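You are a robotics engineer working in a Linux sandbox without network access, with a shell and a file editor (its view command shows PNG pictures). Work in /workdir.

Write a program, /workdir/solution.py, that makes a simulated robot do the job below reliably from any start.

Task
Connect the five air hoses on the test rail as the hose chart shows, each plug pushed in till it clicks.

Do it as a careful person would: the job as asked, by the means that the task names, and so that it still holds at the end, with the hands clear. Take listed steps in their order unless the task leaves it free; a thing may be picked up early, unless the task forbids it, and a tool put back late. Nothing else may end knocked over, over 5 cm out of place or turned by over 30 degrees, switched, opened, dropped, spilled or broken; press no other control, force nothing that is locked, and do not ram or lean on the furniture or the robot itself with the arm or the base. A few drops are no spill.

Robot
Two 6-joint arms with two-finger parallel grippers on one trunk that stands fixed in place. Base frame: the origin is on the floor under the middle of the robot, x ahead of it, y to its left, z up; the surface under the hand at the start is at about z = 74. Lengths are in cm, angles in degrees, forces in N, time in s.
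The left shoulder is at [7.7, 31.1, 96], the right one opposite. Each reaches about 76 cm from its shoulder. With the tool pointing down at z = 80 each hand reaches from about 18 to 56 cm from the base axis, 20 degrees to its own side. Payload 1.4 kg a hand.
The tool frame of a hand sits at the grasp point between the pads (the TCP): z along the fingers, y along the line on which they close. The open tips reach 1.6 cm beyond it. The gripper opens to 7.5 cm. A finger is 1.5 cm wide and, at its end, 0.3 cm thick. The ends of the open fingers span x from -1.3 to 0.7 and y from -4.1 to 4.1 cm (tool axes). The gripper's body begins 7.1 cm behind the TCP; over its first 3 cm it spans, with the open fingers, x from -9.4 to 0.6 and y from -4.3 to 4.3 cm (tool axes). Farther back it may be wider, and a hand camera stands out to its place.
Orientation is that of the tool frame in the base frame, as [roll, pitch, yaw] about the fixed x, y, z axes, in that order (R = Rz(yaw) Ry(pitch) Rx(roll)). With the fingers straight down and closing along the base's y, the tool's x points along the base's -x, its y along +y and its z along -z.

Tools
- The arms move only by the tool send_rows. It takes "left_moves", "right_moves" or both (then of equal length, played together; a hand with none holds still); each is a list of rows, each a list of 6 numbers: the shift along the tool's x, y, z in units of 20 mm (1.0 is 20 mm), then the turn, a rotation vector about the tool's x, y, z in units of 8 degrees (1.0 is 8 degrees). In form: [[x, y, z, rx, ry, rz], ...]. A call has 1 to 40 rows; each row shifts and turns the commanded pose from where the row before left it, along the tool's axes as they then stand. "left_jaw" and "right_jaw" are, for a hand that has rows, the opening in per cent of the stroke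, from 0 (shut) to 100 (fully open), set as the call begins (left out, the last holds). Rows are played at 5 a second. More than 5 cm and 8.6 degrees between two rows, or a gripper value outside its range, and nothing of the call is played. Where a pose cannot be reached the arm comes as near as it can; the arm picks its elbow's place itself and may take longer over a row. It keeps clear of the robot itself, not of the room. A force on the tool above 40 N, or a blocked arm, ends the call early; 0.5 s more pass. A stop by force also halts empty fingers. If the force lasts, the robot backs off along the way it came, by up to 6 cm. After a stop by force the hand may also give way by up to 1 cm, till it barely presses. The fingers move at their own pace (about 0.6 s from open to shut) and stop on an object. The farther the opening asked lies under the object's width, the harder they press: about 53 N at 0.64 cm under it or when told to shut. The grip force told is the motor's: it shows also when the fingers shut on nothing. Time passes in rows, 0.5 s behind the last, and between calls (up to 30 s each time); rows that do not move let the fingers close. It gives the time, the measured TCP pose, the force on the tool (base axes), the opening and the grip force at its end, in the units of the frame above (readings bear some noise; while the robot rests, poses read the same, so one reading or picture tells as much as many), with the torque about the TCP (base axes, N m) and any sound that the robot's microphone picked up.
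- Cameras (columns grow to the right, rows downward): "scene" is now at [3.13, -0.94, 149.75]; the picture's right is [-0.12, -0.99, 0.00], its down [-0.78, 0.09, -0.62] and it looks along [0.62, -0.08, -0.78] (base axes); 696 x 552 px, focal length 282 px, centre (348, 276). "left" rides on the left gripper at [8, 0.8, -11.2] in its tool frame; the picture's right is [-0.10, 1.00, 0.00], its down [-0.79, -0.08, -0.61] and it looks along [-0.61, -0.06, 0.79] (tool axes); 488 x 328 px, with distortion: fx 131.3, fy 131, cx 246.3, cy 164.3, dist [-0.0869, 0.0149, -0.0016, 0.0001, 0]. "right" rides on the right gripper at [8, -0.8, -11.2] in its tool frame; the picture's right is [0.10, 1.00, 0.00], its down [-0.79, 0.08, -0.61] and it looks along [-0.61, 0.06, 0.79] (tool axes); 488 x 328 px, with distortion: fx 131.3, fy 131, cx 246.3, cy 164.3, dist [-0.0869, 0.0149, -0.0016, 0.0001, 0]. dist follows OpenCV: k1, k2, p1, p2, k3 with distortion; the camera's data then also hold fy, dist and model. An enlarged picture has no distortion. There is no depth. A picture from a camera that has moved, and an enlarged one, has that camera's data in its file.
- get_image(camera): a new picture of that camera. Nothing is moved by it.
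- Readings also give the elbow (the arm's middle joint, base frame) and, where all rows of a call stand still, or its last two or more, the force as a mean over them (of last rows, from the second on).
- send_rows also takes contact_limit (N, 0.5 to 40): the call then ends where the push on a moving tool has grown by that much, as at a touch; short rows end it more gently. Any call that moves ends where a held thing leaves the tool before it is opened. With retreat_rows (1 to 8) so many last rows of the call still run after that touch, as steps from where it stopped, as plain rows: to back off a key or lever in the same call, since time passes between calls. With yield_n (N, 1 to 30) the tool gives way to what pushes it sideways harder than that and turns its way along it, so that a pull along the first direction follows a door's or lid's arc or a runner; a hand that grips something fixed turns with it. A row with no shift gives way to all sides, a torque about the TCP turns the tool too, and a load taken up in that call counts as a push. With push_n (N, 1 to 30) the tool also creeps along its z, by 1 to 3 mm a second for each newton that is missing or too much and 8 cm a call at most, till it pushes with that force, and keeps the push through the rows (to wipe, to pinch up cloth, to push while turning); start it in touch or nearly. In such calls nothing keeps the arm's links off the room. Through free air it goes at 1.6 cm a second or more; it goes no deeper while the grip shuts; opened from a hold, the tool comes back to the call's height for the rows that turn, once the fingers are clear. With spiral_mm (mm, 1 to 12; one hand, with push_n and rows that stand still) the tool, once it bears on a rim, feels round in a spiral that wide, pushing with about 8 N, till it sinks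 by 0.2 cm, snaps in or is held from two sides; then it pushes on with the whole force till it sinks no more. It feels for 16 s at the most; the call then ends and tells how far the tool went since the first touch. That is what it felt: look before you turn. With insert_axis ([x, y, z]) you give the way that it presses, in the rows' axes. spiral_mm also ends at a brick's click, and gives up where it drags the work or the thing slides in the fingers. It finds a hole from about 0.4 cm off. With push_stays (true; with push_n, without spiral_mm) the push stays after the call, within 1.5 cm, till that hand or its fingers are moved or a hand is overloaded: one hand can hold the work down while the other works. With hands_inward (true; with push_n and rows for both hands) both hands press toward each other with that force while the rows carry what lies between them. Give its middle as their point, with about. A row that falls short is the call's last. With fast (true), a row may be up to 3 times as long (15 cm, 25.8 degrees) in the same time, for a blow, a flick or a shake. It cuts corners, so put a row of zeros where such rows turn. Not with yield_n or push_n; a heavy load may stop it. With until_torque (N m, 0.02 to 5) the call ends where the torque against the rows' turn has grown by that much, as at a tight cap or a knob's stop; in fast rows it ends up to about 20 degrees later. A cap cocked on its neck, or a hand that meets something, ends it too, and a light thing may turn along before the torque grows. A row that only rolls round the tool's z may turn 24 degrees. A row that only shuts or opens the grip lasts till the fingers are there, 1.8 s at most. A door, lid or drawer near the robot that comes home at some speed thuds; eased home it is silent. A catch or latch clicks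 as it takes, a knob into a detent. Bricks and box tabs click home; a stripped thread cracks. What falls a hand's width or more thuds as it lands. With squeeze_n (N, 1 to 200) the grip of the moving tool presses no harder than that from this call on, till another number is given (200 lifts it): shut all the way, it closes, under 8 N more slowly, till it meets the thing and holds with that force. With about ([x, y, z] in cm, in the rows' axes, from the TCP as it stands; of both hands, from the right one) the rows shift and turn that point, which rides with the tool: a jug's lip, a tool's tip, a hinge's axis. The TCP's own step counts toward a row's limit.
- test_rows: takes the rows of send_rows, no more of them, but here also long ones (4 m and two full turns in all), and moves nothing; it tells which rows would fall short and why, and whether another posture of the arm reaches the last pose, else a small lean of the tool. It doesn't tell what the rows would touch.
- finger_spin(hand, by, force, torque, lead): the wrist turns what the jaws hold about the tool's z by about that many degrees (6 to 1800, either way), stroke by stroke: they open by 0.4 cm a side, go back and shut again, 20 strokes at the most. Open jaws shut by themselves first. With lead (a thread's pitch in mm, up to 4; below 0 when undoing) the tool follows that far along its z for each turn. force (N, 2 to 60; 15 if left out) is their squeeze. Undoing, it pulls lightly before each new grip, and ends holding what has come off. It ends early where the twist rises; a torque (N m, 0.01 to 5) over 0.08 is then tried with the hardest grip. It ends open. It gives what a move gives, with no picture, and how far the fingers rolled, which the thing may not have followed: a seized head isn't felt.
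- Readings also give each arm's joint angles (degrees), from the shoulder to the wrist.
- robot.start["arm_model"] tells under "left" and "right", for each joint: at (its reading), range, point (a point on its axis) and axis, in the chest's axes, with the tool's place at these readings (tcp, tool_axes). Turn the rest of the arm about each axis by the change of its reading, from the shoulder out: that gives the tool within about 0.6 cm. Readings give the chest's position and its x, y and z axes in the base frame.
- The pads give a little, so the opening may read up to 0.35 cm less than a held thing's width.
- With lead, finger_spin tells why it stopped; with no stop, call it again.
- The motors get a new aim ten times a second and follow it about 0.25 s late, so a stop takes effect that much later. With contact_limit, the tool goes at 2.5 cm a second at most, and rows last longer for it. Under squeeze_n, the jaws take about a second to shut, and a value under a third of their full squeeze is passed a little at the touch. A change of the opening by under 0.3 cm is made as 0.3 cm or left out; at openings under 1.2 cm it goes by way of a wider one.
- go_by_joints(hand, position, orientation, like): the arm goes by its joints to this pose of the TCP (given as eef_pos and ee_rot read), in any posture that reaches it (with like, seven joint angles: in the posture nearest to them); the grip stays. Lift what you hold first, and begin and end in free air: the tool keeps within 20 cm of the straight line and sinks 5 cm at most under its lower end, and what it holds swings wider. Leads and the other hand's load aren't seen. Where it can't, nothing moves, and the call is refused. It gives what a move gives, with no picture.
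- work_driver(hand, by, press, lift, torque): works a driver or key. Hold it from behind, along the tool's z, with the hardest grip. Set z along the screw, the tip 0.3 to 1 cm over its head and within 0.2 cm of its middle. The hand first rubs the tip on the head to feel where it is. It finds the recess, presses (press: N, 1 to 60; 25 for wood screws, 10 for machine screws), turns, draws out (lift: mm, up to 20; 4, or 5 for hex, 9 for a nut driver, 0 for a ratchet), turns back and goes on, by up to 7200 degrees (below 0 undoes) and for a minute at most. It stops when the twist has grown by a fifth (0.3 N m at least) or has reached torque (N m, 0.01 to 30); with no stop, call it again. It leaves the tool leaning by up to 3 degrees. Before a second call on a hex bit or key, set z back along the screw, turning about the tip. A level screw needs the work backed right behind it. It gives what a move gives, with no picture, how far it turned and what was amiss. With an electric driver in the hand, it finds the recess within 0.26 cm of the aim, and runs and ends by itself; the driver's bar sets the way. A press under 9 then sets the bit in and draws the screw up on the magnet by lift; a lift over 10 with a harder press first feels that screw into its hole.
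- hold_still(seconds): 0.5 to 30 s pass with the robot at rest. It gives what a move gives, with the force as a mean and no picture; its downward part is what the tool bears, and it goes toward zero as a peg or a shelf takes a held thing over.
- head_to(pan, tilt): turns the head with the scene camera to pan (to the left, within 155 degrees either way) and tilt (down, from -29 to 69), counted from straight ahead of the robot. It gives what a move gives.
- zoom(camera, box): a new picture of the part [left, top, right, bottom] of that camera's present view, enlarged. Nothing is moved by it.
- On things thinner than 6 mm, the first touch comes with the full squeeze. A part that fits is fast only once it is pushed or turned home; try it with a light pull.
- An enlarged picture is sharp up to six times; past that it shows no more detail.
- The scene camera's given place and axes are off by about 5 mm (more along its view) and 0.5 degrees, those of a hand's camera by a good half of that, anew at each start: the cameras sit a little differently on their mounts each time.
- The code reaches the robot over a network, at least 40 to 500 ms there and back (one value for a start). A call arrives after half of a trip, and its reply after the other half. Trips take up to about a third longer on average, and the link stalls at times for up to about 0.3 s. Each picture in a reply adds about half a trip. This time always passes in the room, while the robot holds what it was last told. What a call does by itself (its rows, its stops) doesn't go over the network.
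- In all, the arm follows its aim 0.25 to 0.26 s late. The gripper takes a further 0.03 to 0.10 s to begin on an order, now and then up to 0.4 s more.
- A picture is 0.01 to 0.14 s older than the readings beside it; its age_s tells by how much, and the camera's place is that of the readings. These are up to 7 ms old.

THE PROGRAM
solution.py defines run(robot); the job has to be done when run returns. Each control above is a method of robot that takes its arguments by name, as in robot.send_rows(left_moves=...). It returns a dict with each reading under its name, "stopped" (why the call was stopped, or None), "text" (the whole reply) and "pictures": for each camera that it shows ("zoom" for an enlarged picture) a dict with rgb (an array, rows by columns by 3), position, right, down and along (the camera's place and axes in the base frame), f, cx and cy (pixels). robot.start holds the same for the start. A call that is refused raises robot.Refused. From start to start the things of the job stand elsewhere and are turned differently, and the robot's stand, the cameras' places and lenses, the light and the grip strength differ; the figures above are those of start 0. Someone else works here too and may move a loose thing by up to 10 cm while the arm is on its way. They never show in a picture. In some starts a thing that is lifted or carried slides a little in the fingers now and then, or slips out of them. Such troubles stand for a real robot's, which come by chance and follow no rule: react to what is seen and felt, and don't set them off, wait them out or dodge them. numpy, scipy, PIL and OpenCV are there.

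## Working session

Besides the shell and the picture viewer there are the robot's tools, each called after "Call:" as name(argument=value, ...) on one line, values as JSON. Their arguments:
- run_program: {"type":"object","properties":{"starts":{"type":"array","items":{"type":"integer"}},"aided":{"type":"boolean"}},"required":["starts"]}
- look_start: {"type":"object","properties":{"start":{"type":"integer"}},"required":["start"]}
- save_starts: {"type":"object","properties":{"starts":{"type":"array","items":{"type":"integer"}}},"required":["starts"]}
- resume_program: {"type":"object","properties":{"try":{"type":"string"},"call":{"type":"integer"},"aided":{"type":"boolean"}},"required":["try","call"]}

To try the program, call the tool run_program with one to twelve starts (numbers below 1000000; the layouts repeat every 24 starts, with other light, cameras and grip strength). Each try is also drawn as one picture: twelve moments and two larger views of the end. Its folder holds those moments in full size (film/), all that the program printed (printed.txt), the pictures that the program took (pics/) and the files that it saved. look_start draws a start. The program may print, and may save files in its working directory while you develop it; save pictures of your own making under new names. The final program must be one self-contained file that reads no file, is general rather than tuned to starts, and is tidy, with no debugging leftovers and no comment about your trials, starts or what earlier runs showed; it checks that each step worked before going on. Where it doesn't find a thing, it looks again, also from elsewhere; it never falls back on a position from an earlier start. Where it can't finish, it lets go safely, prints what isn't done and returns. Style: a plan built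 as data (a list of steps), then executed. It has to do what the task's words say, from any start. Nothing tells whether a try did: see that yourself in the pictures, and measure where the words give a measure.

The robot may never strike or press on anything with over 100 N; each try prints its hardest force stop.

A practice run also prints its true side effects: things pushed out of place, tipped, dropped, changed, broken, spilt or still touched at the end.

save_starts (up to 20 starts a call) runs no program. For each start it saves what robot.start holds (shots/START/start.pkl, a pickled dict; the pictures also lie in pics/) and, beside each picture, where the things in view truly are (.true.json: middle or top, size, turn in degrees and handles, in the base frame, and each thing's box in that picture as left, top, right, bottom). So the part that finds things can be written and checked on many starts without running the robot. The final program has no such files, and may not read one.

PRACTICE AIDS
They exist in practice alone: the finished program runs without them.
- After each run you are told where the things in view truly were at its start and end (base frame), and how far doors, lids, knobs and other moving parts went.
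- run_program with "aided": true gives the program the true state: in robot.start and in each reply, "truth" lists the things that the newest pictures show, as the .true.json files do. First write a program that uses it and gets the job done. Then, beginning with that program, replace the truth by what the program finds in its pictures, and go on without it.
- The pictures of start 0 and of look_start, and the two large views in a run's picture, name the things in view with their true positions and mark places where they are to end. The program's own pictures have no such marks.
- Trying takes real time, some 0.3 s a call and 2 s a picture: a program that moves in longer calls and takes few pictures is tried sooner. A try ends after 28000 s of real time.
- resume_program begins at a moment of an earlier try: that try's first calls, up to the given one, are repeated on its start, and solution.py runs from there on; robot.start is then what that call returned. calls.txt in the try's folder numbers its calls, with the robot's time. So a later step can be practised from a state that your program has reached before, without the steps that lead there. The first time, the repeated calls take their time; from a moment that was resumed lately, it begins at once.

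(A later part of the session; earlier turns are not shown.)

```bash
cd /workdir/dev; cat plan.py job.py main.py exp20.py
```

```text
PARKED = np.array([26.0, 46.0, 102.0])
CARRY_HEIGHT = 27.0
FINGER_OPENING = 3.6
SKEWS, TILTS = (0.0, -22.0, 22.0, -45.0, 45.0), (0.0, 15.0, 30.0, 40.0, 45.0)


def parked(hand):
    return frame(tool_axes(0.0, 0.0), PARKED * [1, hand.side, 1])


def grip_pose(plug):
    """The pose of the tool that holds a plug for pushing it in."""
    axes = axes_along(plug.axis)
    return frame(axes @ tool_axes(0.0, GRIP_TILT), plug.at(GRIP_ALONG) + GRIP_ABOVE * axes[:, 2])


def pinch_pose(place, heading, tilt):
    """The pose of the tool whose fingertips stand on the table to both sides of the hose."""
    axes = tool_axes(heading, tilt)
    return frame(axes, place - HOSE_RADIUS * UP - axes @ FINGERTIP)


class Grasp:
    """A way for a hand to hold a hose: the tool's pose, the joint angles on the way up from it, and the plug, if any."""

    def __init__(self, hand, pose, ascent, cost, opening=FINGER_OPENING, plug=None):
        self.hand, self.pose, self.ascent, self.cost, self.opening, self.plug = hand, pose, ascent, cost, opening, plug


class Planner:
    """Chooses how to take one hose and where to lay it down, from one look at the table."""

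    def __init__(self, layout, hands, colour):
        self.layout, self.hands = layout, hands
        self.plugs, self.spots = layout.plugs(colour), layout.hose(colour)
        self.others = layout.to_others(colour)
        self.points = np.array([place for place, _ in self.spots] + [plug.at(s) for plug in self.plugs for s in (0.5, 2.2, 4.0)])

    def ascent(self, hand, pose, margin):
        """Joint angles from a pose up to the carrying height that keep this far (cm) from the rail and the chart."""
        inward = level(heading_of(hand.pivots[0] - pose[:3, 3]))
        for lean in (0.0, 0.3, 0.6, -0.3):
            path = [NEUTRAL]
            for rise in (0.0, 4.0, 8.0, 13.0, 19.0, CARRY_HEIGHT):
                joints = hand.reaches(shifted(pose, rise * UP + lean * max(rise - 4.0, 0.0) * inward), path[-1])
                if joints is None or self.layout.clearance(*hand.balls(joints)) < margin:
                    break
                path.append(joints)
            else:
                way = hand.route(path[-1], hand.joints_for(parked(hand), NEUTRAL)[0])
                if all(self.layout.clearance(*hand.balls(joints)) > margin for joints in way):
                    return path[1:]
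            if len(path) < 3:
                break
        return None

    def finger_room(self, pose, opening):
        """How far the open fingers at this pose are from the other hoses."""
        marks = [[x, y, FINGERTIP[2] + min(x, 0.0)] for x in (-1.2, 0.5) for y in np.linspace(-0.55, 0.55, 7) * opening]
        return float(self.layout.read(self.others, apply(pose, marks)).min())

    def side_of(self, plug):
        """1 where the rest of the hose lies to the right of the plug, else -1."""
        return -np.sign(apply(inverse(plug.pose), self.points)[:, 1].mean())

    def plug_grasps(self, plugs, hands, room=0.3):
        """The grasps of these plugs by these hands that leave the fingers this room, the easiest first."""
        grasps = []
        for hand in hands:
            for plug in plugs:
                pose = grip_pose(plug)
                ascent = self.ascent(hand, pose, 0.4) if self.finger_room(pose, FINGER_OPENING) > room else None
                if ascent:
                    grasps.append(Grasp(hand, pose, ascent, 0.5 * hand.strain(plug.middle, plug.heading), plug=plug))
        return sorted(grasps, key=lambda grasp: grasp.cost)

    def hose_grasps(self):
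        """The easiest grasps of the bare hose, one for each hand and heading."""
        options, grasps = [], {}
        for hand, (place, along), skew, back, tilt in product(self.hands, self.spots, SKEWS, (0.0, 180.0), TILTS):
            heading, opening = wrap(along + skew + back), FINGER_OPENING + abs(skew) / 28.0
            strain = hand.strain(place, heading, tilt)
            if strain < 3.5:
                pose = pinch_pose(place, heading, tilt)
                room = self.finger_room(pose, opening)
                gap = float(self.layout.clearance(apply(pose, HAND_BALLS[:, :3]), HAND_BALLS[:, 3]))
                if room > 0.3 and gap > 1.0:
                    cost = 1.0 + 0.5 * strain + 1.0 / room + 4.0 / gap + (skew / 35.0) ** 2 + (tilt > 42.0) * 0.3
                    options.append((cost, gap, hand, pose, opening, (hand.name, round(heading / 25.0))))
        for cost, gap, hand, pose, opening, kind in sorted(options, key=lambda option: option[0])[:400]:
            ascent = None if kind in grasps else self.ascent(hand, pose, min(0.7 * gap, 2.5))
            if ascent:
                grasps[kind] = Grasp(hand, pose, ascent, cost, opening)
        return list(grasps.values())[:8]

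    def placing(self, grasp, plug, hands):
        """Where to lay the grasped hose down, so that one of these hands can take this plug of it."""
        layout, held = self.layout, grasp.pose[:3, 3]
        heading, tilt = heading_of(grasp.pose[:3, 1]) - 90.0, np.degrees(np.arccos(-grasp.pose[2, 2]))
        xs, ys = np.meshgrid(np.arange(27.0, 56.0, 1.5), np.arange(-48.0, 49.0, 1.5))
        goals, options = np.column_stack([xs.ravel(), ys.ravel(), np.full(xs.size, held[2])]), []
        for swing in np.arange(-180.0, 180.0, 12.0):
            spin = turn(np.radians(swing) * UP)
            points = goals[:, None] + (self.points - held) @ spin.T
            places, pointing = goals + spin @ (plug.middle - held), plug.heading + swing
            room = np.minimum(layout.read(layout.gaps[0], points), layout.read(layout.to_edge, points)).min(1)
            apart = layout.read(self.others, points).min(1)
            strain = grasp.hand.strain(goals, heading + swing, tilt)
            cost = (0.5 * strain + 1.5 * np.min([hand.strain(places, pointing) for hand in hands], 0)
                    + (np.maximum(6.0 - room, 0) / 2.5) ** 2 + (np.maximum(4.5 - apart, 0) / 2.0) ** 2
                    + 99.0 * ((room < 2.0) | (strain > 2.6)))
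            options += [(cost[i], frame(spin @ grasp.pose[:3, :3], goals[i])) for i in np.argsort(cost)[:10] if cost[i] < 99.0]
        for cost, pose in sorted(options, key=lambda option: option[0])[:80]:
            ascent = self.ascent(grasp.hand, pose, 1.0)
            if ascent:
                return Grasp(grasp.hand, pose, ascent, cost, grasp.opening)
        return None

    def transfer(self, plugs, hands):
        """The best pair of a grasp and a placing that brings one of these plugs to one of these hands."""
        pairs = []
        for grasp in self.plug_grasps(self.plugs, self.hands) + self.hose_grasps():
            stand_in = Plug(grasp.pose[:3, 3], level(heading_of(grasp.pose[:3, 1]) - 90.0))
            placing = self.placing(grasp, (plugs + self.plugs + [stand_in])[0], hands)
            if placing:
                pairs.append((grasp, placing))
        return min(pairs, key=lambda pair: pair[0].cost + pair[1].cost, default=None)


SAFE_HEIGHT = 20.0
TABLE_Z = 74.0
HEAD_POSES = [(0, 55), (-18, 50), (18, 50)]
AIMS = [(0.0, 0.0), (0.0, -0.2), (0.0, 0.2), (0.22, 0.0), (-0.22, 0.0)]
TRIES = 4


class Job:
    """The steps of the job. Each one looks first, checks what it did and raises Trouble where that failed."""

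    def __init__(self, robot):
        self.link = Link(robot)
        self.hands = [Hand(self.link, name) for name in ("left", "right")]
        self.table_z = TABLE_Z
        self.rail = self.scene = self.head = None
        self.filled, self.clicked = {}, set()

    # Looking

    def clear_view(self, head=HEAD_POSES[0]):
        for hand in self.hands:
            self.park(hand)
        if head != self.head:
            self.link.call("head_to", pan=head[0], tilt=head[1])
            self.head, self.scene = head, self.link.picture("scene")

    def scene_view(self, points):
        """An enlarged view of the head's camera that shows these places."""
        pixels = self.scene.project(points).reshape(-1, 2)
        middle, half = (pixels.max(0) + pixels.min(0)) / 2, np.maximum(np.ptp(pixels, axis=0) / 2, self.scene.size / 12.0)
        return self.link.zoom("scene", np.r_[np.maximum(middle - half, 0), np.minimum(middle + half, self.scene.size)])

    def find_rail(self):
        for head in HEAD_POSES:
            self.clear_view(head)
            rail = Rail.find(self.scene_view([[44, 36, TABLE_Z + 4], [44, -36, TABLE_Z + 4], [64, 0, TABLE_Z + 4]]), TABLE_Z)
            rail = rail and rail.refined([self.scene_view(rail.point(u)) for u in (6.0, 21.3, 36.6)])
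            if rail:
                self.rail, self.table_z = rail, rail.table_z
                return
        raise Trouble("the rail is not to be seen")

    def calibrate(self, name):
        """Lets a hand look at the rail's print, to learn where it truly is."""
        hand = next(hand for hand in self.hands if hand.name == name)
        for offset in (12.0, 16.0, 8.0):
            u = PORT_U[-1] / 2 - offset * hand.side
            pose = frame(tool_axes(self.rail.heading, GRIP_TILT - 10), self.rail.point(u, 7.0, 7.0))
            hand.travel(hand.joints_for(shifted(pose, 9.0 * UP), NEUTRAL)[0], pace=4.5, jaw=100)
            hand.move(pose, pace=3.0)
            if hand.see_rail(self.rail, self.rail.point(u), 2.0):
                hand.calibrated = True
                return self.park(hand)
        raise Trouble(f"the {name} hand does not make out the rail")

    def find_hose(self, colour):
        for head in HEAD_POSES:
            self.clear_view(head)
            halves = [[[x, y * side, self.table_z] for x, y in ((21, -3), (21, 52), (85, -3))] for side in (1, -1)]
            planner = Planner(Layout([self.scene_view(half) for half in halves], self.rail, self.filled), self.hands, colour)
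            if planner.plugs or planner.spots:
                return planner
        raise Trouble(f"the {colour} hose is not to be seen")

    # Moving hoses

    def park(self, hand):
        pose = hand.true_pose()
        if np.linalg.norm(difference(parked(hand), pose)[:3]) > 4.0:
            if pose[2, 3] < self.table_z + SAFE_HEIGHT - 1.0:
                hand.move(shifted(pose, (self.table_z + SAFE_HEIGHT - pose[2, 3]) * UP), pace=4.0)
            hand.travel(hand.joints_for(parked(hand), NEUTRAL)[0], pace=4.5)

    def take(self, grasp, colour):
        hand, plug, pose = grasp.hand, grasp.plug, grasp.pose
        hand.travel(grasp.ascent[-1], pace=4.5, jaw=100.0 * grasp.opening / STROKE)
        hand.play_joints(grasp.ascent[-2:0:-1], pace=3.0)
        if plug:
            plug, seen = hand.see_plug(colour, plug, 2.2, [1.5, 1.5, 1.0, 10.0, 3.0])
            if seen < 0.5:
                raise Trouble("the plug is not where it was")
            hand.settle(shifted(grip_pose(plug), 1.8 * UP), 0.8)
            plug, seen = hand.see_plug(colour, plug, 0.8, [0.7, 0.7, 0.5, 4.0, 2.0])
            if seen < 0.4:
                raise Trouble("the plug is not where it was")
            plug = Plug(plug.middle - BODY_MIDDLE * level(plug.heading), level(plug.heading))
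            pose = grip_pose(plug)
            hand.move(shifted(pose, -0.8 * UP), pace=0.7)
        else:
            hand.settle(shifted(pose, 2.5 * UP), 0.8)
            hand.move(shifted(pose, -1.5 * UP), pace=0.8)
        hand.open_to(0.0)
        least, most = PLUG_WIDTH if plug else HOSE_WIDTH
        if not least < hand.read("opening") < most:
            raise Trouble("the fingers did not close on it")
        hand.trail = hand.path_through(shifted(pose, 0.3 * UP))
        if plug:
            hand.held, hand.rolls = plug.carried(inverse(hand.true_pose())), np.zeros(20)
            hand.carry(hand.path_through(shifted(pose, 5.0 * UP)), pace=1.5)
            hand.see_held(colour, 0.9, 4.0)

    def transfer(self, grasp, placing, colour):
        """Takes a hose and lays it down elsewhere."""
        hand = grasp.hand
        self.take(grasp, colour)
        hand.carry(grasp.ascent[1 + bool(grasp.plug):], pace=2.0)
        hand.carry(hand.route(hand.joints, placing.ascent[-1]), pace=2.5, rest=2)
        hand.carry(placing.ascent[-2::-1], pace=1.5)
        if hand.read("opening") < HOSE_WIDTH[0]:
            raise Trouble("the hose slipped out")
        hand.let_go(placing.opening)
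        hand.play_joints(placing.ascent[1:], pace=3.0)

    def hands_for(self, port):
        home = grip_pose(Plug(self.rail.point(PORTS[port], 1.0), self.rail.pose[:3, 0]))
        return [hand for hand in self.hands if hand.calibrated and hand.reaches(home) is not None
                and hand.strain(home[:3, 3], self.rail.heading) < 2.0]

    # Plugging in

    def plug_first(self, colour, port, landing):
        """Plugs in one end of a loose hose, so that its other end comes to lie at this place along the rail."""
        hands, u = self.hands_for(port), PORTS[port]
        side = np.sign(landing - u)
        for _ in range(4):
            planner = self.find_hose(colour)
            wanted = [plug for plug in planner.plugs if planner.side_of(plug) == side]
            grasps = planner.plug_grasps(wanted, hands)
            if grasps:
                break
            pair = planner.transfer(wanted, hands)
            if pair is None:
                raise Trouble("there is no way to take the hose")
            self.transfer(*pair, colour)
        else:
            raise Trouble("the plug does not come to lie within reach")
        hand, over = grasps[0].hand, landing - 5.0 * side
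        self.take(grasps[0], colour)
        hand.carry(grasps[0].ascent[2:], pace=2.0)
        above = hand.joints_for(self.at_port(hand, over, 3.0, CARRY_HEIGHT - PORT_HEIGHT), NEUTRAL)[0]
        hand.carry(hand.route(hand.joints, above), pace=2.5, rest=2)
        hand.carry(hand.path_through(*(self.at_port(hand, over, 3.0, v) for v in (18.0, 14.0, 10.0, 6.0)),
                                     self.at_port(hand, u, 2.5, 3.0)), pace=1.5)
        self.insert(hand, colour, port)

    def plug_second(self, colour, port):
        """Plugs in the free end of a hose."""
        if colour not in self.filled.values():
            raise Trouble("its other end is not plugged in")
        planner = self.find_hose(colour)
        grasps = planner.plug_grasps(planner.plugs, self.hands_for(port), -1.0)
        if not grasps:
            raise Trouble("there is no way to take the free plug")
        hand = grasps[0].hand
        self.take(grasps[0], colour)
        hand.carry(hand.path_through(shifted(hand.true_pose(), 3.0 * UP), self.at_port(hand, PORTS[port], 3.0, 4.0)), pace=2.0)
        self.insert(hand, colour, port)

    def at_port(self, hand, u, out, v=0.0):
        """The tool's pose at which the held plug points into the rail, with its tip at this place."""
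        return hand.pose_with_tip(frame(self.rail.pose[:3, :3], self.rail.point(u, out, v)))

    def tip_place(self, hand, colour, u, reach=0.3, swing=2.0):
        """Where the held plug's tip is seen: beside the port, out in front of it and above it."""
        hand.see_held(colour, reach, swing)
        if not (hand.see_rail(self.rail, self.rail.point(u, 0.0, 0.5), 3.0) or hand.see_rail(self.rail, self.rail.point(u), 2.0)):
            raise Trouble("the hand does not make out the rail")
        return self.rail.coordinates(apply(hand.true_pose(), hand.held.tip)) - [u, 0.0, 0.0]

    def push(self, hand, u, depth, v, force, angle):
        with suppress(Stopped):
            hand.rock_in(self.at_port(hand, u, -depth, v), self.rail.pose[:3, 0], force, angle)

    def enter(self, hand, colour, u):
        """Steers the pin into the port's mouth, and tries round about where a light push does not let it sink."""
        for beside, above in AIMS:
            hand.settle(self.at_port(hand, u, 1.6, 1.5), 0.9)
            self.tip_place(hand, colour, u, 1.2, 5.0)
            if not hand.holds_well():
                raise Trouble("the plug has slid in the fingers")
            for _ in range(4):
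                hand.settle(self.at_port(hand, u + beside, 0.65, above), 0.7)
                place = self.tip_place(hand, colour, u)
                if np.hypot(place[0] - beside, place[2] - above) < 0.14:
                    break
            hand.settle(self.at_port(hand, u + beside, -0.2, above), 0.0)
            self.push(hand, u + beside, 0.3, above, 5.0, 2.0)
            if self.tip_place(hand, colour, u)[1] < -0.25:
                yield
            hand.move(self.at_port(hand, u, 2.2))
        raise Trouble("the pin does not find the port")

    def insert(self, hand, colour, port):
        u, clicks = PORTS[port], self.link.clicks
        for _ in self.enter(hand, colour, u):
            for force in (18.0, 22.0, 26.0):
                self.push(hand, u, 0.8, 0.0, force, 6.0)
                if self.link.clicks > clicks:
                    self.filled[port] = colour
                    self.clicked.add(port)
                    return self.withdraw(hand)
                if self.tip_place(hand, colour, u, 0.6, 5.0)[1] > -0.3:
                    break
            else:
                self.push(hand, u, 0.8, 0.0, -14.0, 4.0)

    def withdraw(self, hand):
        hand.play_joints([hand.joints], pace=1.5)
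        hand.let_go(2.7)
        hand.move(shifted(hand.true_pose(), 4.0 * UP - 1.5 * self.rail.pose[:3, 0]), pace=1.5)

    def recover(self):
        """Lays back what a hand still holds, and takes the hands out of the way."""
        for hand in self.hands:
            with suppress(Trouble):
                if hand.trail and hand.read("opening") > HOSE_WIDTH[0]:
                    hand.carry_back()
            with suppress(Trouble):
                hand.let_go(FINGER_OPENING)
            with suppress(Trouble):
                self.park(hand)


HOSES = [("blue", "AIR", "P", 31.0), ("red", "UP", "A", 11.0), ("white", "OUT", "D", 23.5),
         ("green", "IN", "C", 19.0), ("yellow", "DOWN", "B", 15.0)]


def attempt(job, step):
    """Runs one step, with a few tries. Tells whether it worked."""
    action, *arguments = step
    for _ in range(TRIES):
        try:
            action(job, *arguments)
            return True
        except Trouble as trouble:
            print(f"{action.__name__} {arguments}: {trouble}")
            job.recover()
    return False


TRIES = 2
def run(robot):
    job=Job(robot)
    try:
        plan=[(Job.find_rail,),(Job.calibrate,'left'),(Job.calibrate,'right')]
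        for c,a,b,l in HOSES: plan+=[(Job.plug_first,c,a,l),(Job.plug_second,c,b)]
        res=[attempt(job,s) for s in plan]
        job.clear_view(); TAG[0]='final'
        for u in (6,21.3,36.6): job.scene_view(job.rail.point(u,2.0))
        LOG[-1].update(filled=dict(job.filled), rail=job.rail.pose)
        print('RESULT',''.join('+' if r else '-' for r in res), job.link.reply['time_s'])
    finally:
        savelog()
```

```bash
cd /workdir/dev; cat plug.py layout.py
```

```text
PLUG_LENGTH = 4.3
BODY_RADIUS, HOSE_RADIUS = 0.85, 0.3
BODY_MIDDLE, BODY_END = 1.3, 2.3
HEX_END, HEX_APOTHEM = 3.1, 0.74
DEBUG = {}
BODY_PROFILE = ((0.0, 0.48), (0.4, BODY_RADIUS), (BODY_END, BODY_RADIUS))
HUES = {"red": (0.62, 0.2, 0.18), "yellow": (0.48, 0.4, 0.12), "green": (0.22, 0.5, 0.28),
        "blue": (0.17, 0.29, 0.54), "white": (0.333, 0.333, 0.333), "brass": (0.46, 0.345, 0.195)}

Outline = namedtuple("Outline", "points pixels normals crease front flank")


def ring(along, radius, angles):
    """Points round a plug, in its own frame."""
    return np.column_stack([np.full(len(angles), along - BODY_MIDDLE), radius * np.cos(angles), radius * np.sin(angles)])


class Plug:
    """Where a plug is: the middle of its rear end and the direction of its pin."""

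    def __init__(self, rear, axis):
        self.rear, self.axis = np.asarray(rear, float), unit(axis)

    def at(self, along):
        return self.rear + np.multiply.outer(along, self.axis)

    @property
    def middle(self):
        return self.at(BODY_MIDDLE)

    @property
    def tip(self):
        return self.at(PLUG_LENGTH)

    @property
    def heading(self):
        return heading_of(self.axis)

    @property
    def pose(self):
        return frame(axes_along(self.axis), self.middle)

    def carried(self, pose):
        return Plug(apply(pose, self.rear), pose[:3, :3] @ self.axis)

    def nudged(self, change):
        """The plug shifted along, to the side and up, and swung to the side and up."""
        axis = unit(self.pose[:3, :3] @ np.r_[1.0, change[3:]])
        return Plug(apply(self.pose, change[:3]) - BODY_MIDDLE * axis, axis)

    def outline(self, view, held):
        """The coloured body's outline and its shoulder's crease. Of a held plug, only the rear between the fingers."""
        def pixels_of(points):
            return view.project(apply(self.pose, points))

        rings = np.vstack([ring(*step, np.linspace(0, 2 * np.pi, 90, endpoint=False)) for step in BODY_PROFILE])
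        hull = cv2.convexHull(pixels_of(rings).astype(np.float32), returnPoints=False)[:, 0]
        hull = rings[np.r_[hull, hull[0]]]
        run = np.r_[0.0, np.cumsum(np.linalg.norm(np.diff(pixels_of(hull), axis=0), axis=1))]
        outer = np.column_stack([np.interp(np.linspace(0, run[-1], 64, endpoint=False), run, column) for column in hull.T])
        eye = apply(inverse(self.pose), view.pose[:3, 3])
        angles = np.arctan2(eye[2], eye[1]) + np.linspace(-0.8, 0.8, 13)
        points = np.vstack([outer, ring(*BODY_PROFILE[1], angles)])
        tangents = np.vstack([np.roll(outer, 1, 0) - np.roll(outer, -1, 0), ring(BODY_MIDDLE, 0.1, angles + np.pi / 2)])
        pixels = pixels_of(points)
        normals = unit(pixels_of(points + 0.1 * tangents) - pixels)[:, ::-1] * [1, -1]
        normals *= np.sign(((pixels - pixels[:64].mean(0)) * normals).sum(1, keepdims=True))
        crease, front = np.arange(len(points)) >= 64, points[:, 0] > BODY_END - BODY_MIDDLE - 0.01
        flank = pixels_of(points * [0.0, 0.95, 1.0] - [0.1, 0.0, 0.0])
        shown = (np.abs(points[:, 1]) < 0.72) & ~front | (not held)
        return Outline(*(part[shown] for part in (points, pixels, normals, crease, front, flank)))


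def tones(rgb):
    """Hue (the shares of red, green and blue) and a weighted brightness of each pixel."""
    total = rgb.sum(-1, keepdims=True) + 18.0
    return np.concatenate([(rgb + 6.0) / total, 0.22 * np.log(total)], -1).astype(np.float32)


def edge_scores(tone, outline, colour, gap, shifts, carried=0.0):
    """How much the outline's points, shifted by these pixels, look like the plug's edge.

    The rear is known by its colour. The flank's sheen hides that, so the front is where the flank's own tone ends.
    """
    pixels = outline.pixels + shifts
    inner, outer = sample(tone, pixels - gap * outline.normals), sample(tone, pixels + gap * outline.normals)
    flank = sample(tone, outline.flank + carried * shifts + 0 * pixels)
    off_in, off_out = (np.linalg.norm(side[..., :3] - HUES[colour], axis=-1) for side in (inner, outer))
    step = np.maximum(off_out - off_in, 0)
    if colour == "white":
        step = step + np.maximum(inner[..., 3] - outer[..., 3], 0.4 * (outer[..., 3] - inner[..., 3]))
    step = np.where(outline.crease, 1.5 * np.linalg.norm(inner - outer, axis=-1), step)
    ended = 2.0 * np.maximum(np.linalg.norm(outer - flank, axis=-1) - 1.5 * np.linalg.norm(inner - flank, axis=-1), 0)
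    coloured = np.exp(-(off_in / (0.08 if colour == "white" else 0.25)) ** 2)
    return np.where(outline.front, ended / (0.12 + ended), coloured * step / (0.12 + step))


def fit_plug(view, colour, guess, reach, doubts, held=False):
    """Fits a plug to its outline, from a guess that is off by up to reach (cm) across the view.

    doubts tell how far the guess may be off along, to the side and up (cm), and swung to the side and up (degrees).
    Returns the plug and the share of its outline that was seen.
    """
    tone = tones(cv2.GaussianBlur(view.rgb, (0, 0), 0.9))
    scale = view.scale_at(guess.middle)
    doubts = np.r_[doubts[:3], np.radians(doubts[3:])]

    def refined(change):
        for window in (0.24, 0.16, 0.1, 0.07):
            outline = guess.nudged(change).outline(view, held)
            points, pixels, normals = outline[:3]
            offsets = np.linspace(-window, window, 29)[:, None]
            scores = edge_scores(tone, outline, colour, max(0.035 * scale, 1.3), scale * offsets[..., None] * normals)
            peak = offsets[np.argmax(scores * (1 - 0.2 * (offsets / window) ** 2), 0), 0]
            weights = scores ** 4 * (np.abs(offsets - peak) < 0.06) + 1e-12
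            edges = pixels + scale * normals * np.average(offsets + 0 * weights, 0, weights)[:, None]
            trust = np.clip(scores.max(0) / 0.25, 0, 1)

            def misses(x):
                return ((view.project(apply(guess.nudged(x).pose, points)) - edges) * normals).sum(1) / scale

            slopes = np.column_stack([(misses(change + step) - misses(change)) / 1e-3 for step in 1e-3 * np.eye(5)])
            for _ in range(4):
                miss = misses(change)
                weighted = slopes.T * trust ** 2 / ((0.2 * window + 0.02) ** 2 + miss ** 2)
                change = change - np.linalg.solve(weighted @ slopes + np.diag(doubts ** -2.0),
                                                  weighted @ miss + change / doubts ** 2)
        seen = float(np.mean((np.abs(misses(change)) < 0.045) & (trust > 0.6)))
        return seen - 0.005 * np.sum((change / doubts) ** 2), seen, change

    steps = np.arange(-reach, reach + 0.01, 0.06)
    shifts = np.stack(np.meshgrid(steps, steps), -1).reshape(-1, 2)
    scores = edge_scores(tone, guess.outline(view, held), colour, 0.1 * scale, scale * shifts[:, None], 1.0).mean(1)
    starts = [np.zeros(5)]
    for _ in range(3):
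        shift = shifts[np.argmax(scores)]
        scores[np.linalg.norm(shifts - shift, axis=1) < 0.25] = 0.0
        starts.append(np.r_[guess.pose[:3, :3].T @ view.pose[:3, :2] @ shift, 0.0, 0.0])
    _, seen, change = max(map(refined, starts), key=lambda fit: fit[0])
    return guess.nudged(change), seen


def aim_plug(view, plug, doubt, rolls):
    """Finds where a held plug points, by the front of its body and the brass hexagon's corners beyond it.

    doubt (degrees) is how far it may have swung. rolls sums up, from picture to picture, how the hexagon may be turned.
    """
    tone = tones(cv2.GaussianBlur(view.rgb, (0, 0), 0.8))
    scale, shoulder = view.scale_at(plug.middle), BODY_PROFILE[1][0]
    eye = apply(inverse(plug.pose), view.pose[:3, 3])
    angles = np.arctan2(eye[2], eye[1]) + np.linspace(-0.8, 0.8, 33)
    steps = np.radians(np.arange(-7.5, 7.6, 0.3))
    swings = np.stack(np.meshgrid(steps[10:-10], steps), -1).reshape(-1, 1, 2)

    def edge(along, radii):
        """A ring round the plug at each swing: its pixels, its normals and the tones inside and outside of it."""
        pixels, centre = view.project(apply(plug.pose, ring(along, radii, angles))), view.project(plug.at(along))
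        normals = unit(np.gradient(pixels, axis=0))[:, ::-1] * [1, -1]
        normals *= np.sign(((pixels - centre) * normals).sum(1, keepdims=True))
        slopes = (view.project(plug.at(along) + 0.01 * plug.pose[:3, 1:3].T) - centre) / 0.01
        pixels = pixels + (along - shoulder) * swings @ slopes
        return pixels, normals, *(sample(tone, pixels + way * 0.028 * scale * normals) for way in (-1, 1))

    def contrast(one, other):
        step = np.linalg.norm(one - other, axis=-1)
        return step / (0.08 + step)

    front, outward, inner, outer = edge(BODY_END, BODY_RADIUS)
    body = (contrast(inner, outer) - 0.5 * contrast(inner, edge(BODY_MIDDLE + 0.2, BODY_RADIUS)[2])).mean(1)
    body -= 0.01 * ((swings[:, 0] / np.radians(doubt)) ** 2).sum(1)
    scores = []
    for roll in np.linspace(0.0, np.pi / 3, len(rolls), endpoint=False):
        pixels, _, inner, outer = edge(HEX_END, HEX_APOTHEM / np.cos((angles - roll) % (np.pi / 3) - np.pi / 6))
        beyond = np.clip(((pixels - front) * outward).sum(-1) / (0.05 * scale), 0, 1)
        brassy = np.clip(0.6 + (inner[..., 0] - inner[..., 2]) / 0.12, 0, 1)
        scores.append(body + (beyond * (brassy * contrast(inner, outer) - 0.15)).mean(1))
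    rolls[:] = 0.7 * rolls + np.max(scores, 1)
    axis = unit(plug.pose[:3, :3] @ np.r_[1.0, swings[np.argmax(scores[np.argmax(rolls)]), 0]])
    DEBUG.update(score=scores[np.argmax(rolls)].max(), roll=np.argmax(rolls) * 60 / len(rolls), own=np.argmax(np.max(scores, 1)) * 60 / len(rolls))
    return Plug(plug.at(shoulder) - shoulder * axis, axis)


MAP_RES = 8.0
MAP_CORNER = np.array([20.0, -64.0])
MAP_SIZE = np.array([72.0, 128.0])
CHART_HEIGHT = 32.0
RAIL_BOXES = [((-3.9, 46.9), (-6.6, 0.3), -3.6), ((-2.4, 45.1), (-6.4, 0.0), 4.4), ((-0.8, 44.9), (-5.6, -0.7), 8.4),
              ((0.8, 3.4), (-4.4, -1.8), 10.7), ((33.4, 36.0), (-4.4, -1.8), 10.7), ((40.2, 45.0), (-5.0, -1.4), 10.7)]


def disc(diameter):
    size = int(diameter) | 1
    return cv2.getStructuringElement(cv2.MORPH_ELLIPSE, (size, size))


def distances(mask):
    """How far (cm) each cell of the map is from the nearest marked one."""
    return cv2.distanceTransform((~mask).astype(np.uint8), cv2.DIST_L2, 5) / MAP_RES


def likeness(rgb, colour):
    """How much each pixel of a white-balanced picture has this colour, from 0 to 1."""
    hue = (rgb + 0.02) / (rgb.sum(-1, keepdims=True) + 0.06) - 1 / 3
    wanted = np.array(HUES[colour], np.float32) - 1 / 3
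    along = hue @ wanted / (wanted @ wanted)
    across = np.linalg.norm(hue - along[..., None] * wanted, axis=-1) / np.linalg.norm(wanted)
    return (np.clip(along, 0, 1) * np.exp(-(across / (0.1 + 0.2 * np.abs(along))) ** 2)).astype(np.float32)


class Layout:
    """The table as seen from above: where each colour lies, and how high the things are that must not be hit."""

    def __init__(self, views, rail, filled):
        self.views, self.rail, self.eye = views, rail, views[0].pose[:3, 3]
        self.z = rail.table_z + BODY_RADIUS
        cols, rows = np.meshgrid(*(np.arange(int(size * MAP_RES)) for size in MAP_SIZE))
        self.places = self.place(np.stack([cols, rows], -1))
        total, cover = 0.0, 0.0
        for view in views:
            pixels = view.project(self.places)
            inside = view.inside(pixels)[..., None]
            total, cover = total + inside * sample(view.rgb, pixels), cover + inside
        rgb = total / np.maximum(cover, 1)
        near = (cover[..., 0] > 0) & (np.abs(self.places[..., 0] - 38) < 8) & (np.abs(self.places[..., 1]) < 45)
        self.balance = np.median(rgb[near], axis=0)
        self.rgb = cv2.GaussianBlur((rgb / self.balance).astype(np.float32), (0, 0), 0.7)
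        hidden = self.behind(RAIL_BOXES[:3] + RAIL_BOXES[5:])
        chart = self.find_chart(hidden)
        self.shares = {colour: likeness(self.rgb, colour) * ~chart for colour in HUES if colour != "white"}
        self.shares["blue"] *= ~self.behind([((-2.4, 45.1), (0.0, 0.1), 2.0)])
        ground = cv2.medianBlur(np.clip(100 * self.rgb.min(-1), 0, 255).astype(np.uint8), int(6 * MAP_RES) | 1) / 100.0
        self.to_edge = distances((ground < 0.42) & ~hidden)
        self.shares["white"] = self.whiteness(ground) * ~(hidden | chart) * (self.to_edge > 1.5)
        heights = np.where(chart, CHART_HEIGHT, 0.0)
        u, out, _ = np.moveaxis(rail.coordinates(self.places), -1, 0)
        plugged = [((PORTS[port] - 0.9, PORTS[port] + 0.9), (0.0, 3.3), 0.9) for port in filled]
        for (first, last), (back, front), top in RAIL_BOXES + plugged:
            box = (u > first) & (u < last) & (out > back) & (out < front)
            heights[box] = np.maximum(heights[box], PORT_HEIGHT + top)
        self.plugged = [self.seen_at(rail.point(PORTS[port], 3.1 - BODY_MIDDLE), self.z) for port in filled]
        self.levels = np.unique(heights)[1:]
        self.gaps = [distances(heights >= top) for top in self.levels]

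    def place(self, cells):
        xy = MAP_CORNER + np.asarray(cells) / MAP_RES
        return np.concatenate([xy, np.full(xy.shape[:-1] + (1,), self.z)], -1)

    @staticmethod
    def cell(points):
        return (np.asarray(points)[..., :2] - MAP_CORNER) * MAP_RES

    def seen_at(self, points, z):
        """Where the camera's rays through these points pass this height."""
        rays = points - self.eye
        return self.eye + rays * (z - self.eye[2]) / rays[..., 2:]

    def behind(self, boxes):
        """The cells that these parts of the rail hide from the camera."""
        mask = np.zeros(self.places.shape[:2], np.uint8)
        for along, depth, top in boxes:
            corners = self.rail.point(*np.meshgrid(along, depth, (-PORT_HEIGHT, top))).reshape(-1, 3)
            corners = self.cell(self.seen_at(corners, self.z))
            cv2.fillConvexPoly(mask, cv2.convexHull(np.round(corners).astype(np.int32)), 1)
        return cv2.dilate(mask, disc(0.6 * MAP_RES)) > 0

    def find_chart(self, hidden):
        """The cells covered by the chart, the one large bright sheet behind the rail."""
        beyond = self.rail.coordinates(self.places)[..., 1] < -6.0
        bright = ((self.rgb.min(-1) > 1.0) & (self.rgb.mean(-1) > 1.15) & beyond & ~hidden).astype(np.uint8)
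        solid = cv2.morphologyEx(bright, cv2.MORPH_OPEN, disc(1.1 * MAP_RES))
        solid = cv2.morphologyEx(solid, cv2.MORPH_CLOSE, disc(1.5 * MAP_RES))
        _, labels, stats, _ = cv2.connectedComponentsWithStats(solid)
        mask = np.zeros_like(solid)
        if len(stats) > 1:
            largest = labels == 1 + np.argmax(stats[1:, cv2.CC_STAT_AREA])
            cv2.fillConvexPoly(mask, cv2.convexHull(cv2.findNonZero(largest.astype(np.uint8))), 1)
        return cv2.dilate(mask, disc(1.2 * MAP_RES)) > 0

    def whiteness(self, ground):
        light = self.rgb.min(-1)
        grey = np.exp(-((self.rgb.max(-1) - light) / (0.3 * light + 0.01)) ** 2)
        return (np.clip((light / np.maximum(ground, 0.55) - 1.12) / 0.3, 0, 1) * grey).astype(np.float32)

    def read(self, image, points):
        cells = self.cell(points)
        return sample(image, cells.reshape(-1, *cells.shape[-2:])).reshape(cells.shape[:-1])

    def clearance(self, centres, radii):
        """The least gap between these balls and the rail or the chart."""
        above = centres[..., 2] - self.rail.table_z
        gaps = [np.hypot(self.read(gap, centres), np.maximum(above - top, 0)) for gap, top in zip(self.gaps, self.levels)]
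        return (np.min(gaps, 0) - radii).min(-1)

    def to_others(self, colour):
        """How far each cell is from the hoses of other colours."""
        others = np.max([share for name, share in self.shares.items() if name not in (colour, "brass")], 0)
        return distances(cv2.morphologyEx((others > 0.5).astype(np.uint8), cv2.MORPH_OPEN, disc(3)) > 0)

    def plugs(self, colour):
        """The plugs of this colour that lie on the table, the plainest first."""
        share = self.shares[colour]
        bulk = cv2.filter2D(share, -1, disc(1.4 * MAP_RES) / disc(1.4 * MAP_RES).sum())
        rows, cols = np.nonzero((bulk > 0.62) & (self.places[..., 0] < 84))
        if len(rows) == 0:
            return []
        best = np.argsort(-bulk[rows, cols])[:3000:2]
        middles, headings = np.column_stack([cols, rows])[best], np.radians(np.arange(0, 360, 7.5))
        ahead = np.column_stack([np.cos(headings), np.sin(headings)])

        def mean(image, alongs, sides):
            return np.mean([sample(image, middles[:, None] + MAP_RES * (along * ahead + side * ahead[:, ::-1] * [-1, 1]))
                            for along in alongs for side in sides], 0)

        brass = cv2.dilate(self.shares["brass"], disc(3))
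        body = mean(share, (-0.5, 0.0, 0.5), (-0.55, 0.55)) - 0.5 * mean(share, (-0.5, 0.5), (-1.5, 1.5))
        hose = mean(cv2.dilate(share, disc(3)), (-2.2, -2.8, -3.4), (0.0,)) - mean(share, (-2.2, -2.8), (-1.0, 1.0))
        pin = mean(brass, (1.7, 2.2, 2.6), (0.0,)) - 0.5 * mean(brass, (2.6,), (-1.1, 1.1)) - mean(share, (2.2, 3.6), (0.0,))
        scores, found = body + 0.5 * hose + 0.6 * pin, []
        for place in self.plugged:
            scores[np.linalg.norm(middles - self.cell(place), axis=1) < 1.4 * MAP_RES] = 0.0
        while len(found) < 2 and scores.max() > 1.3:
            spot, way = np.unravel_index(np.argmax(scores), scores.shape)
            axis = np.r_[ahead[way], 0.0]
            found.append(Plug(self.place(middles[spot]) - BODY_MIDDLE * axis, axis))
            scores[np.linalg.norm(middles - middles[spot], axis=1) < 1.6 * MAP_RES] = 0.0
        return found

    def hose(self, colour):
        """Places along the bare hose, a centimetre apart, each with the hose's heading there."""
        share = self.shares[colour]
        smooth = cv2.GaussianBlur(share, (0, 0), 0.4 * MAP_RES)
        xx, xy, yy = (cv2.Sobel(smooth, -1, dx, dy) * (0.4 * MAP_RES) ** 2 / 4 for dx, dy in ((2, 0), (1, 1), (0, 2)))
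        spread = np.hypot(xx - yy, 2 * xy)
        ridge = spread - np.abs(xx + yy + spread)
        bulky = cv2.dilate((smooth > 0.75).astype(np.uint8), disc(2.4 * MAP_RES)) > 0
        _, labels, stats, _ = cv2.connectedComponentsWithStats((smooth > 0.2).astype(np.uint8))
        long = np.hypot(*stats[:, 2:4].T)[labels] > 5.0 * MAP_RES
        rows, cols = np.nonzero((ridge > 0.17) & (share > 0.5) & long & ~bulky & (self.places[..., 0] < 84))
        order = np.argsort(-ridge[rows, cols])
        taken, spots = np.zeros(share.shape, np.uint8), []
        for row, col in zip(rows[order], cols[order]):
            if not taken[row, col]:
                cv2.circle(taken, (int(col), int(row)), int(MAP_RES), 1, -1)
                place = self.seen_at(self.places[row, col], self.rail.table_z + HOSE_RADIUS)
                spots.append((place, 0.5 * np.degrees(np.arctan2(2 * xy[row, col], xx[row, col] - yy[row, col]))))
        return spots
```

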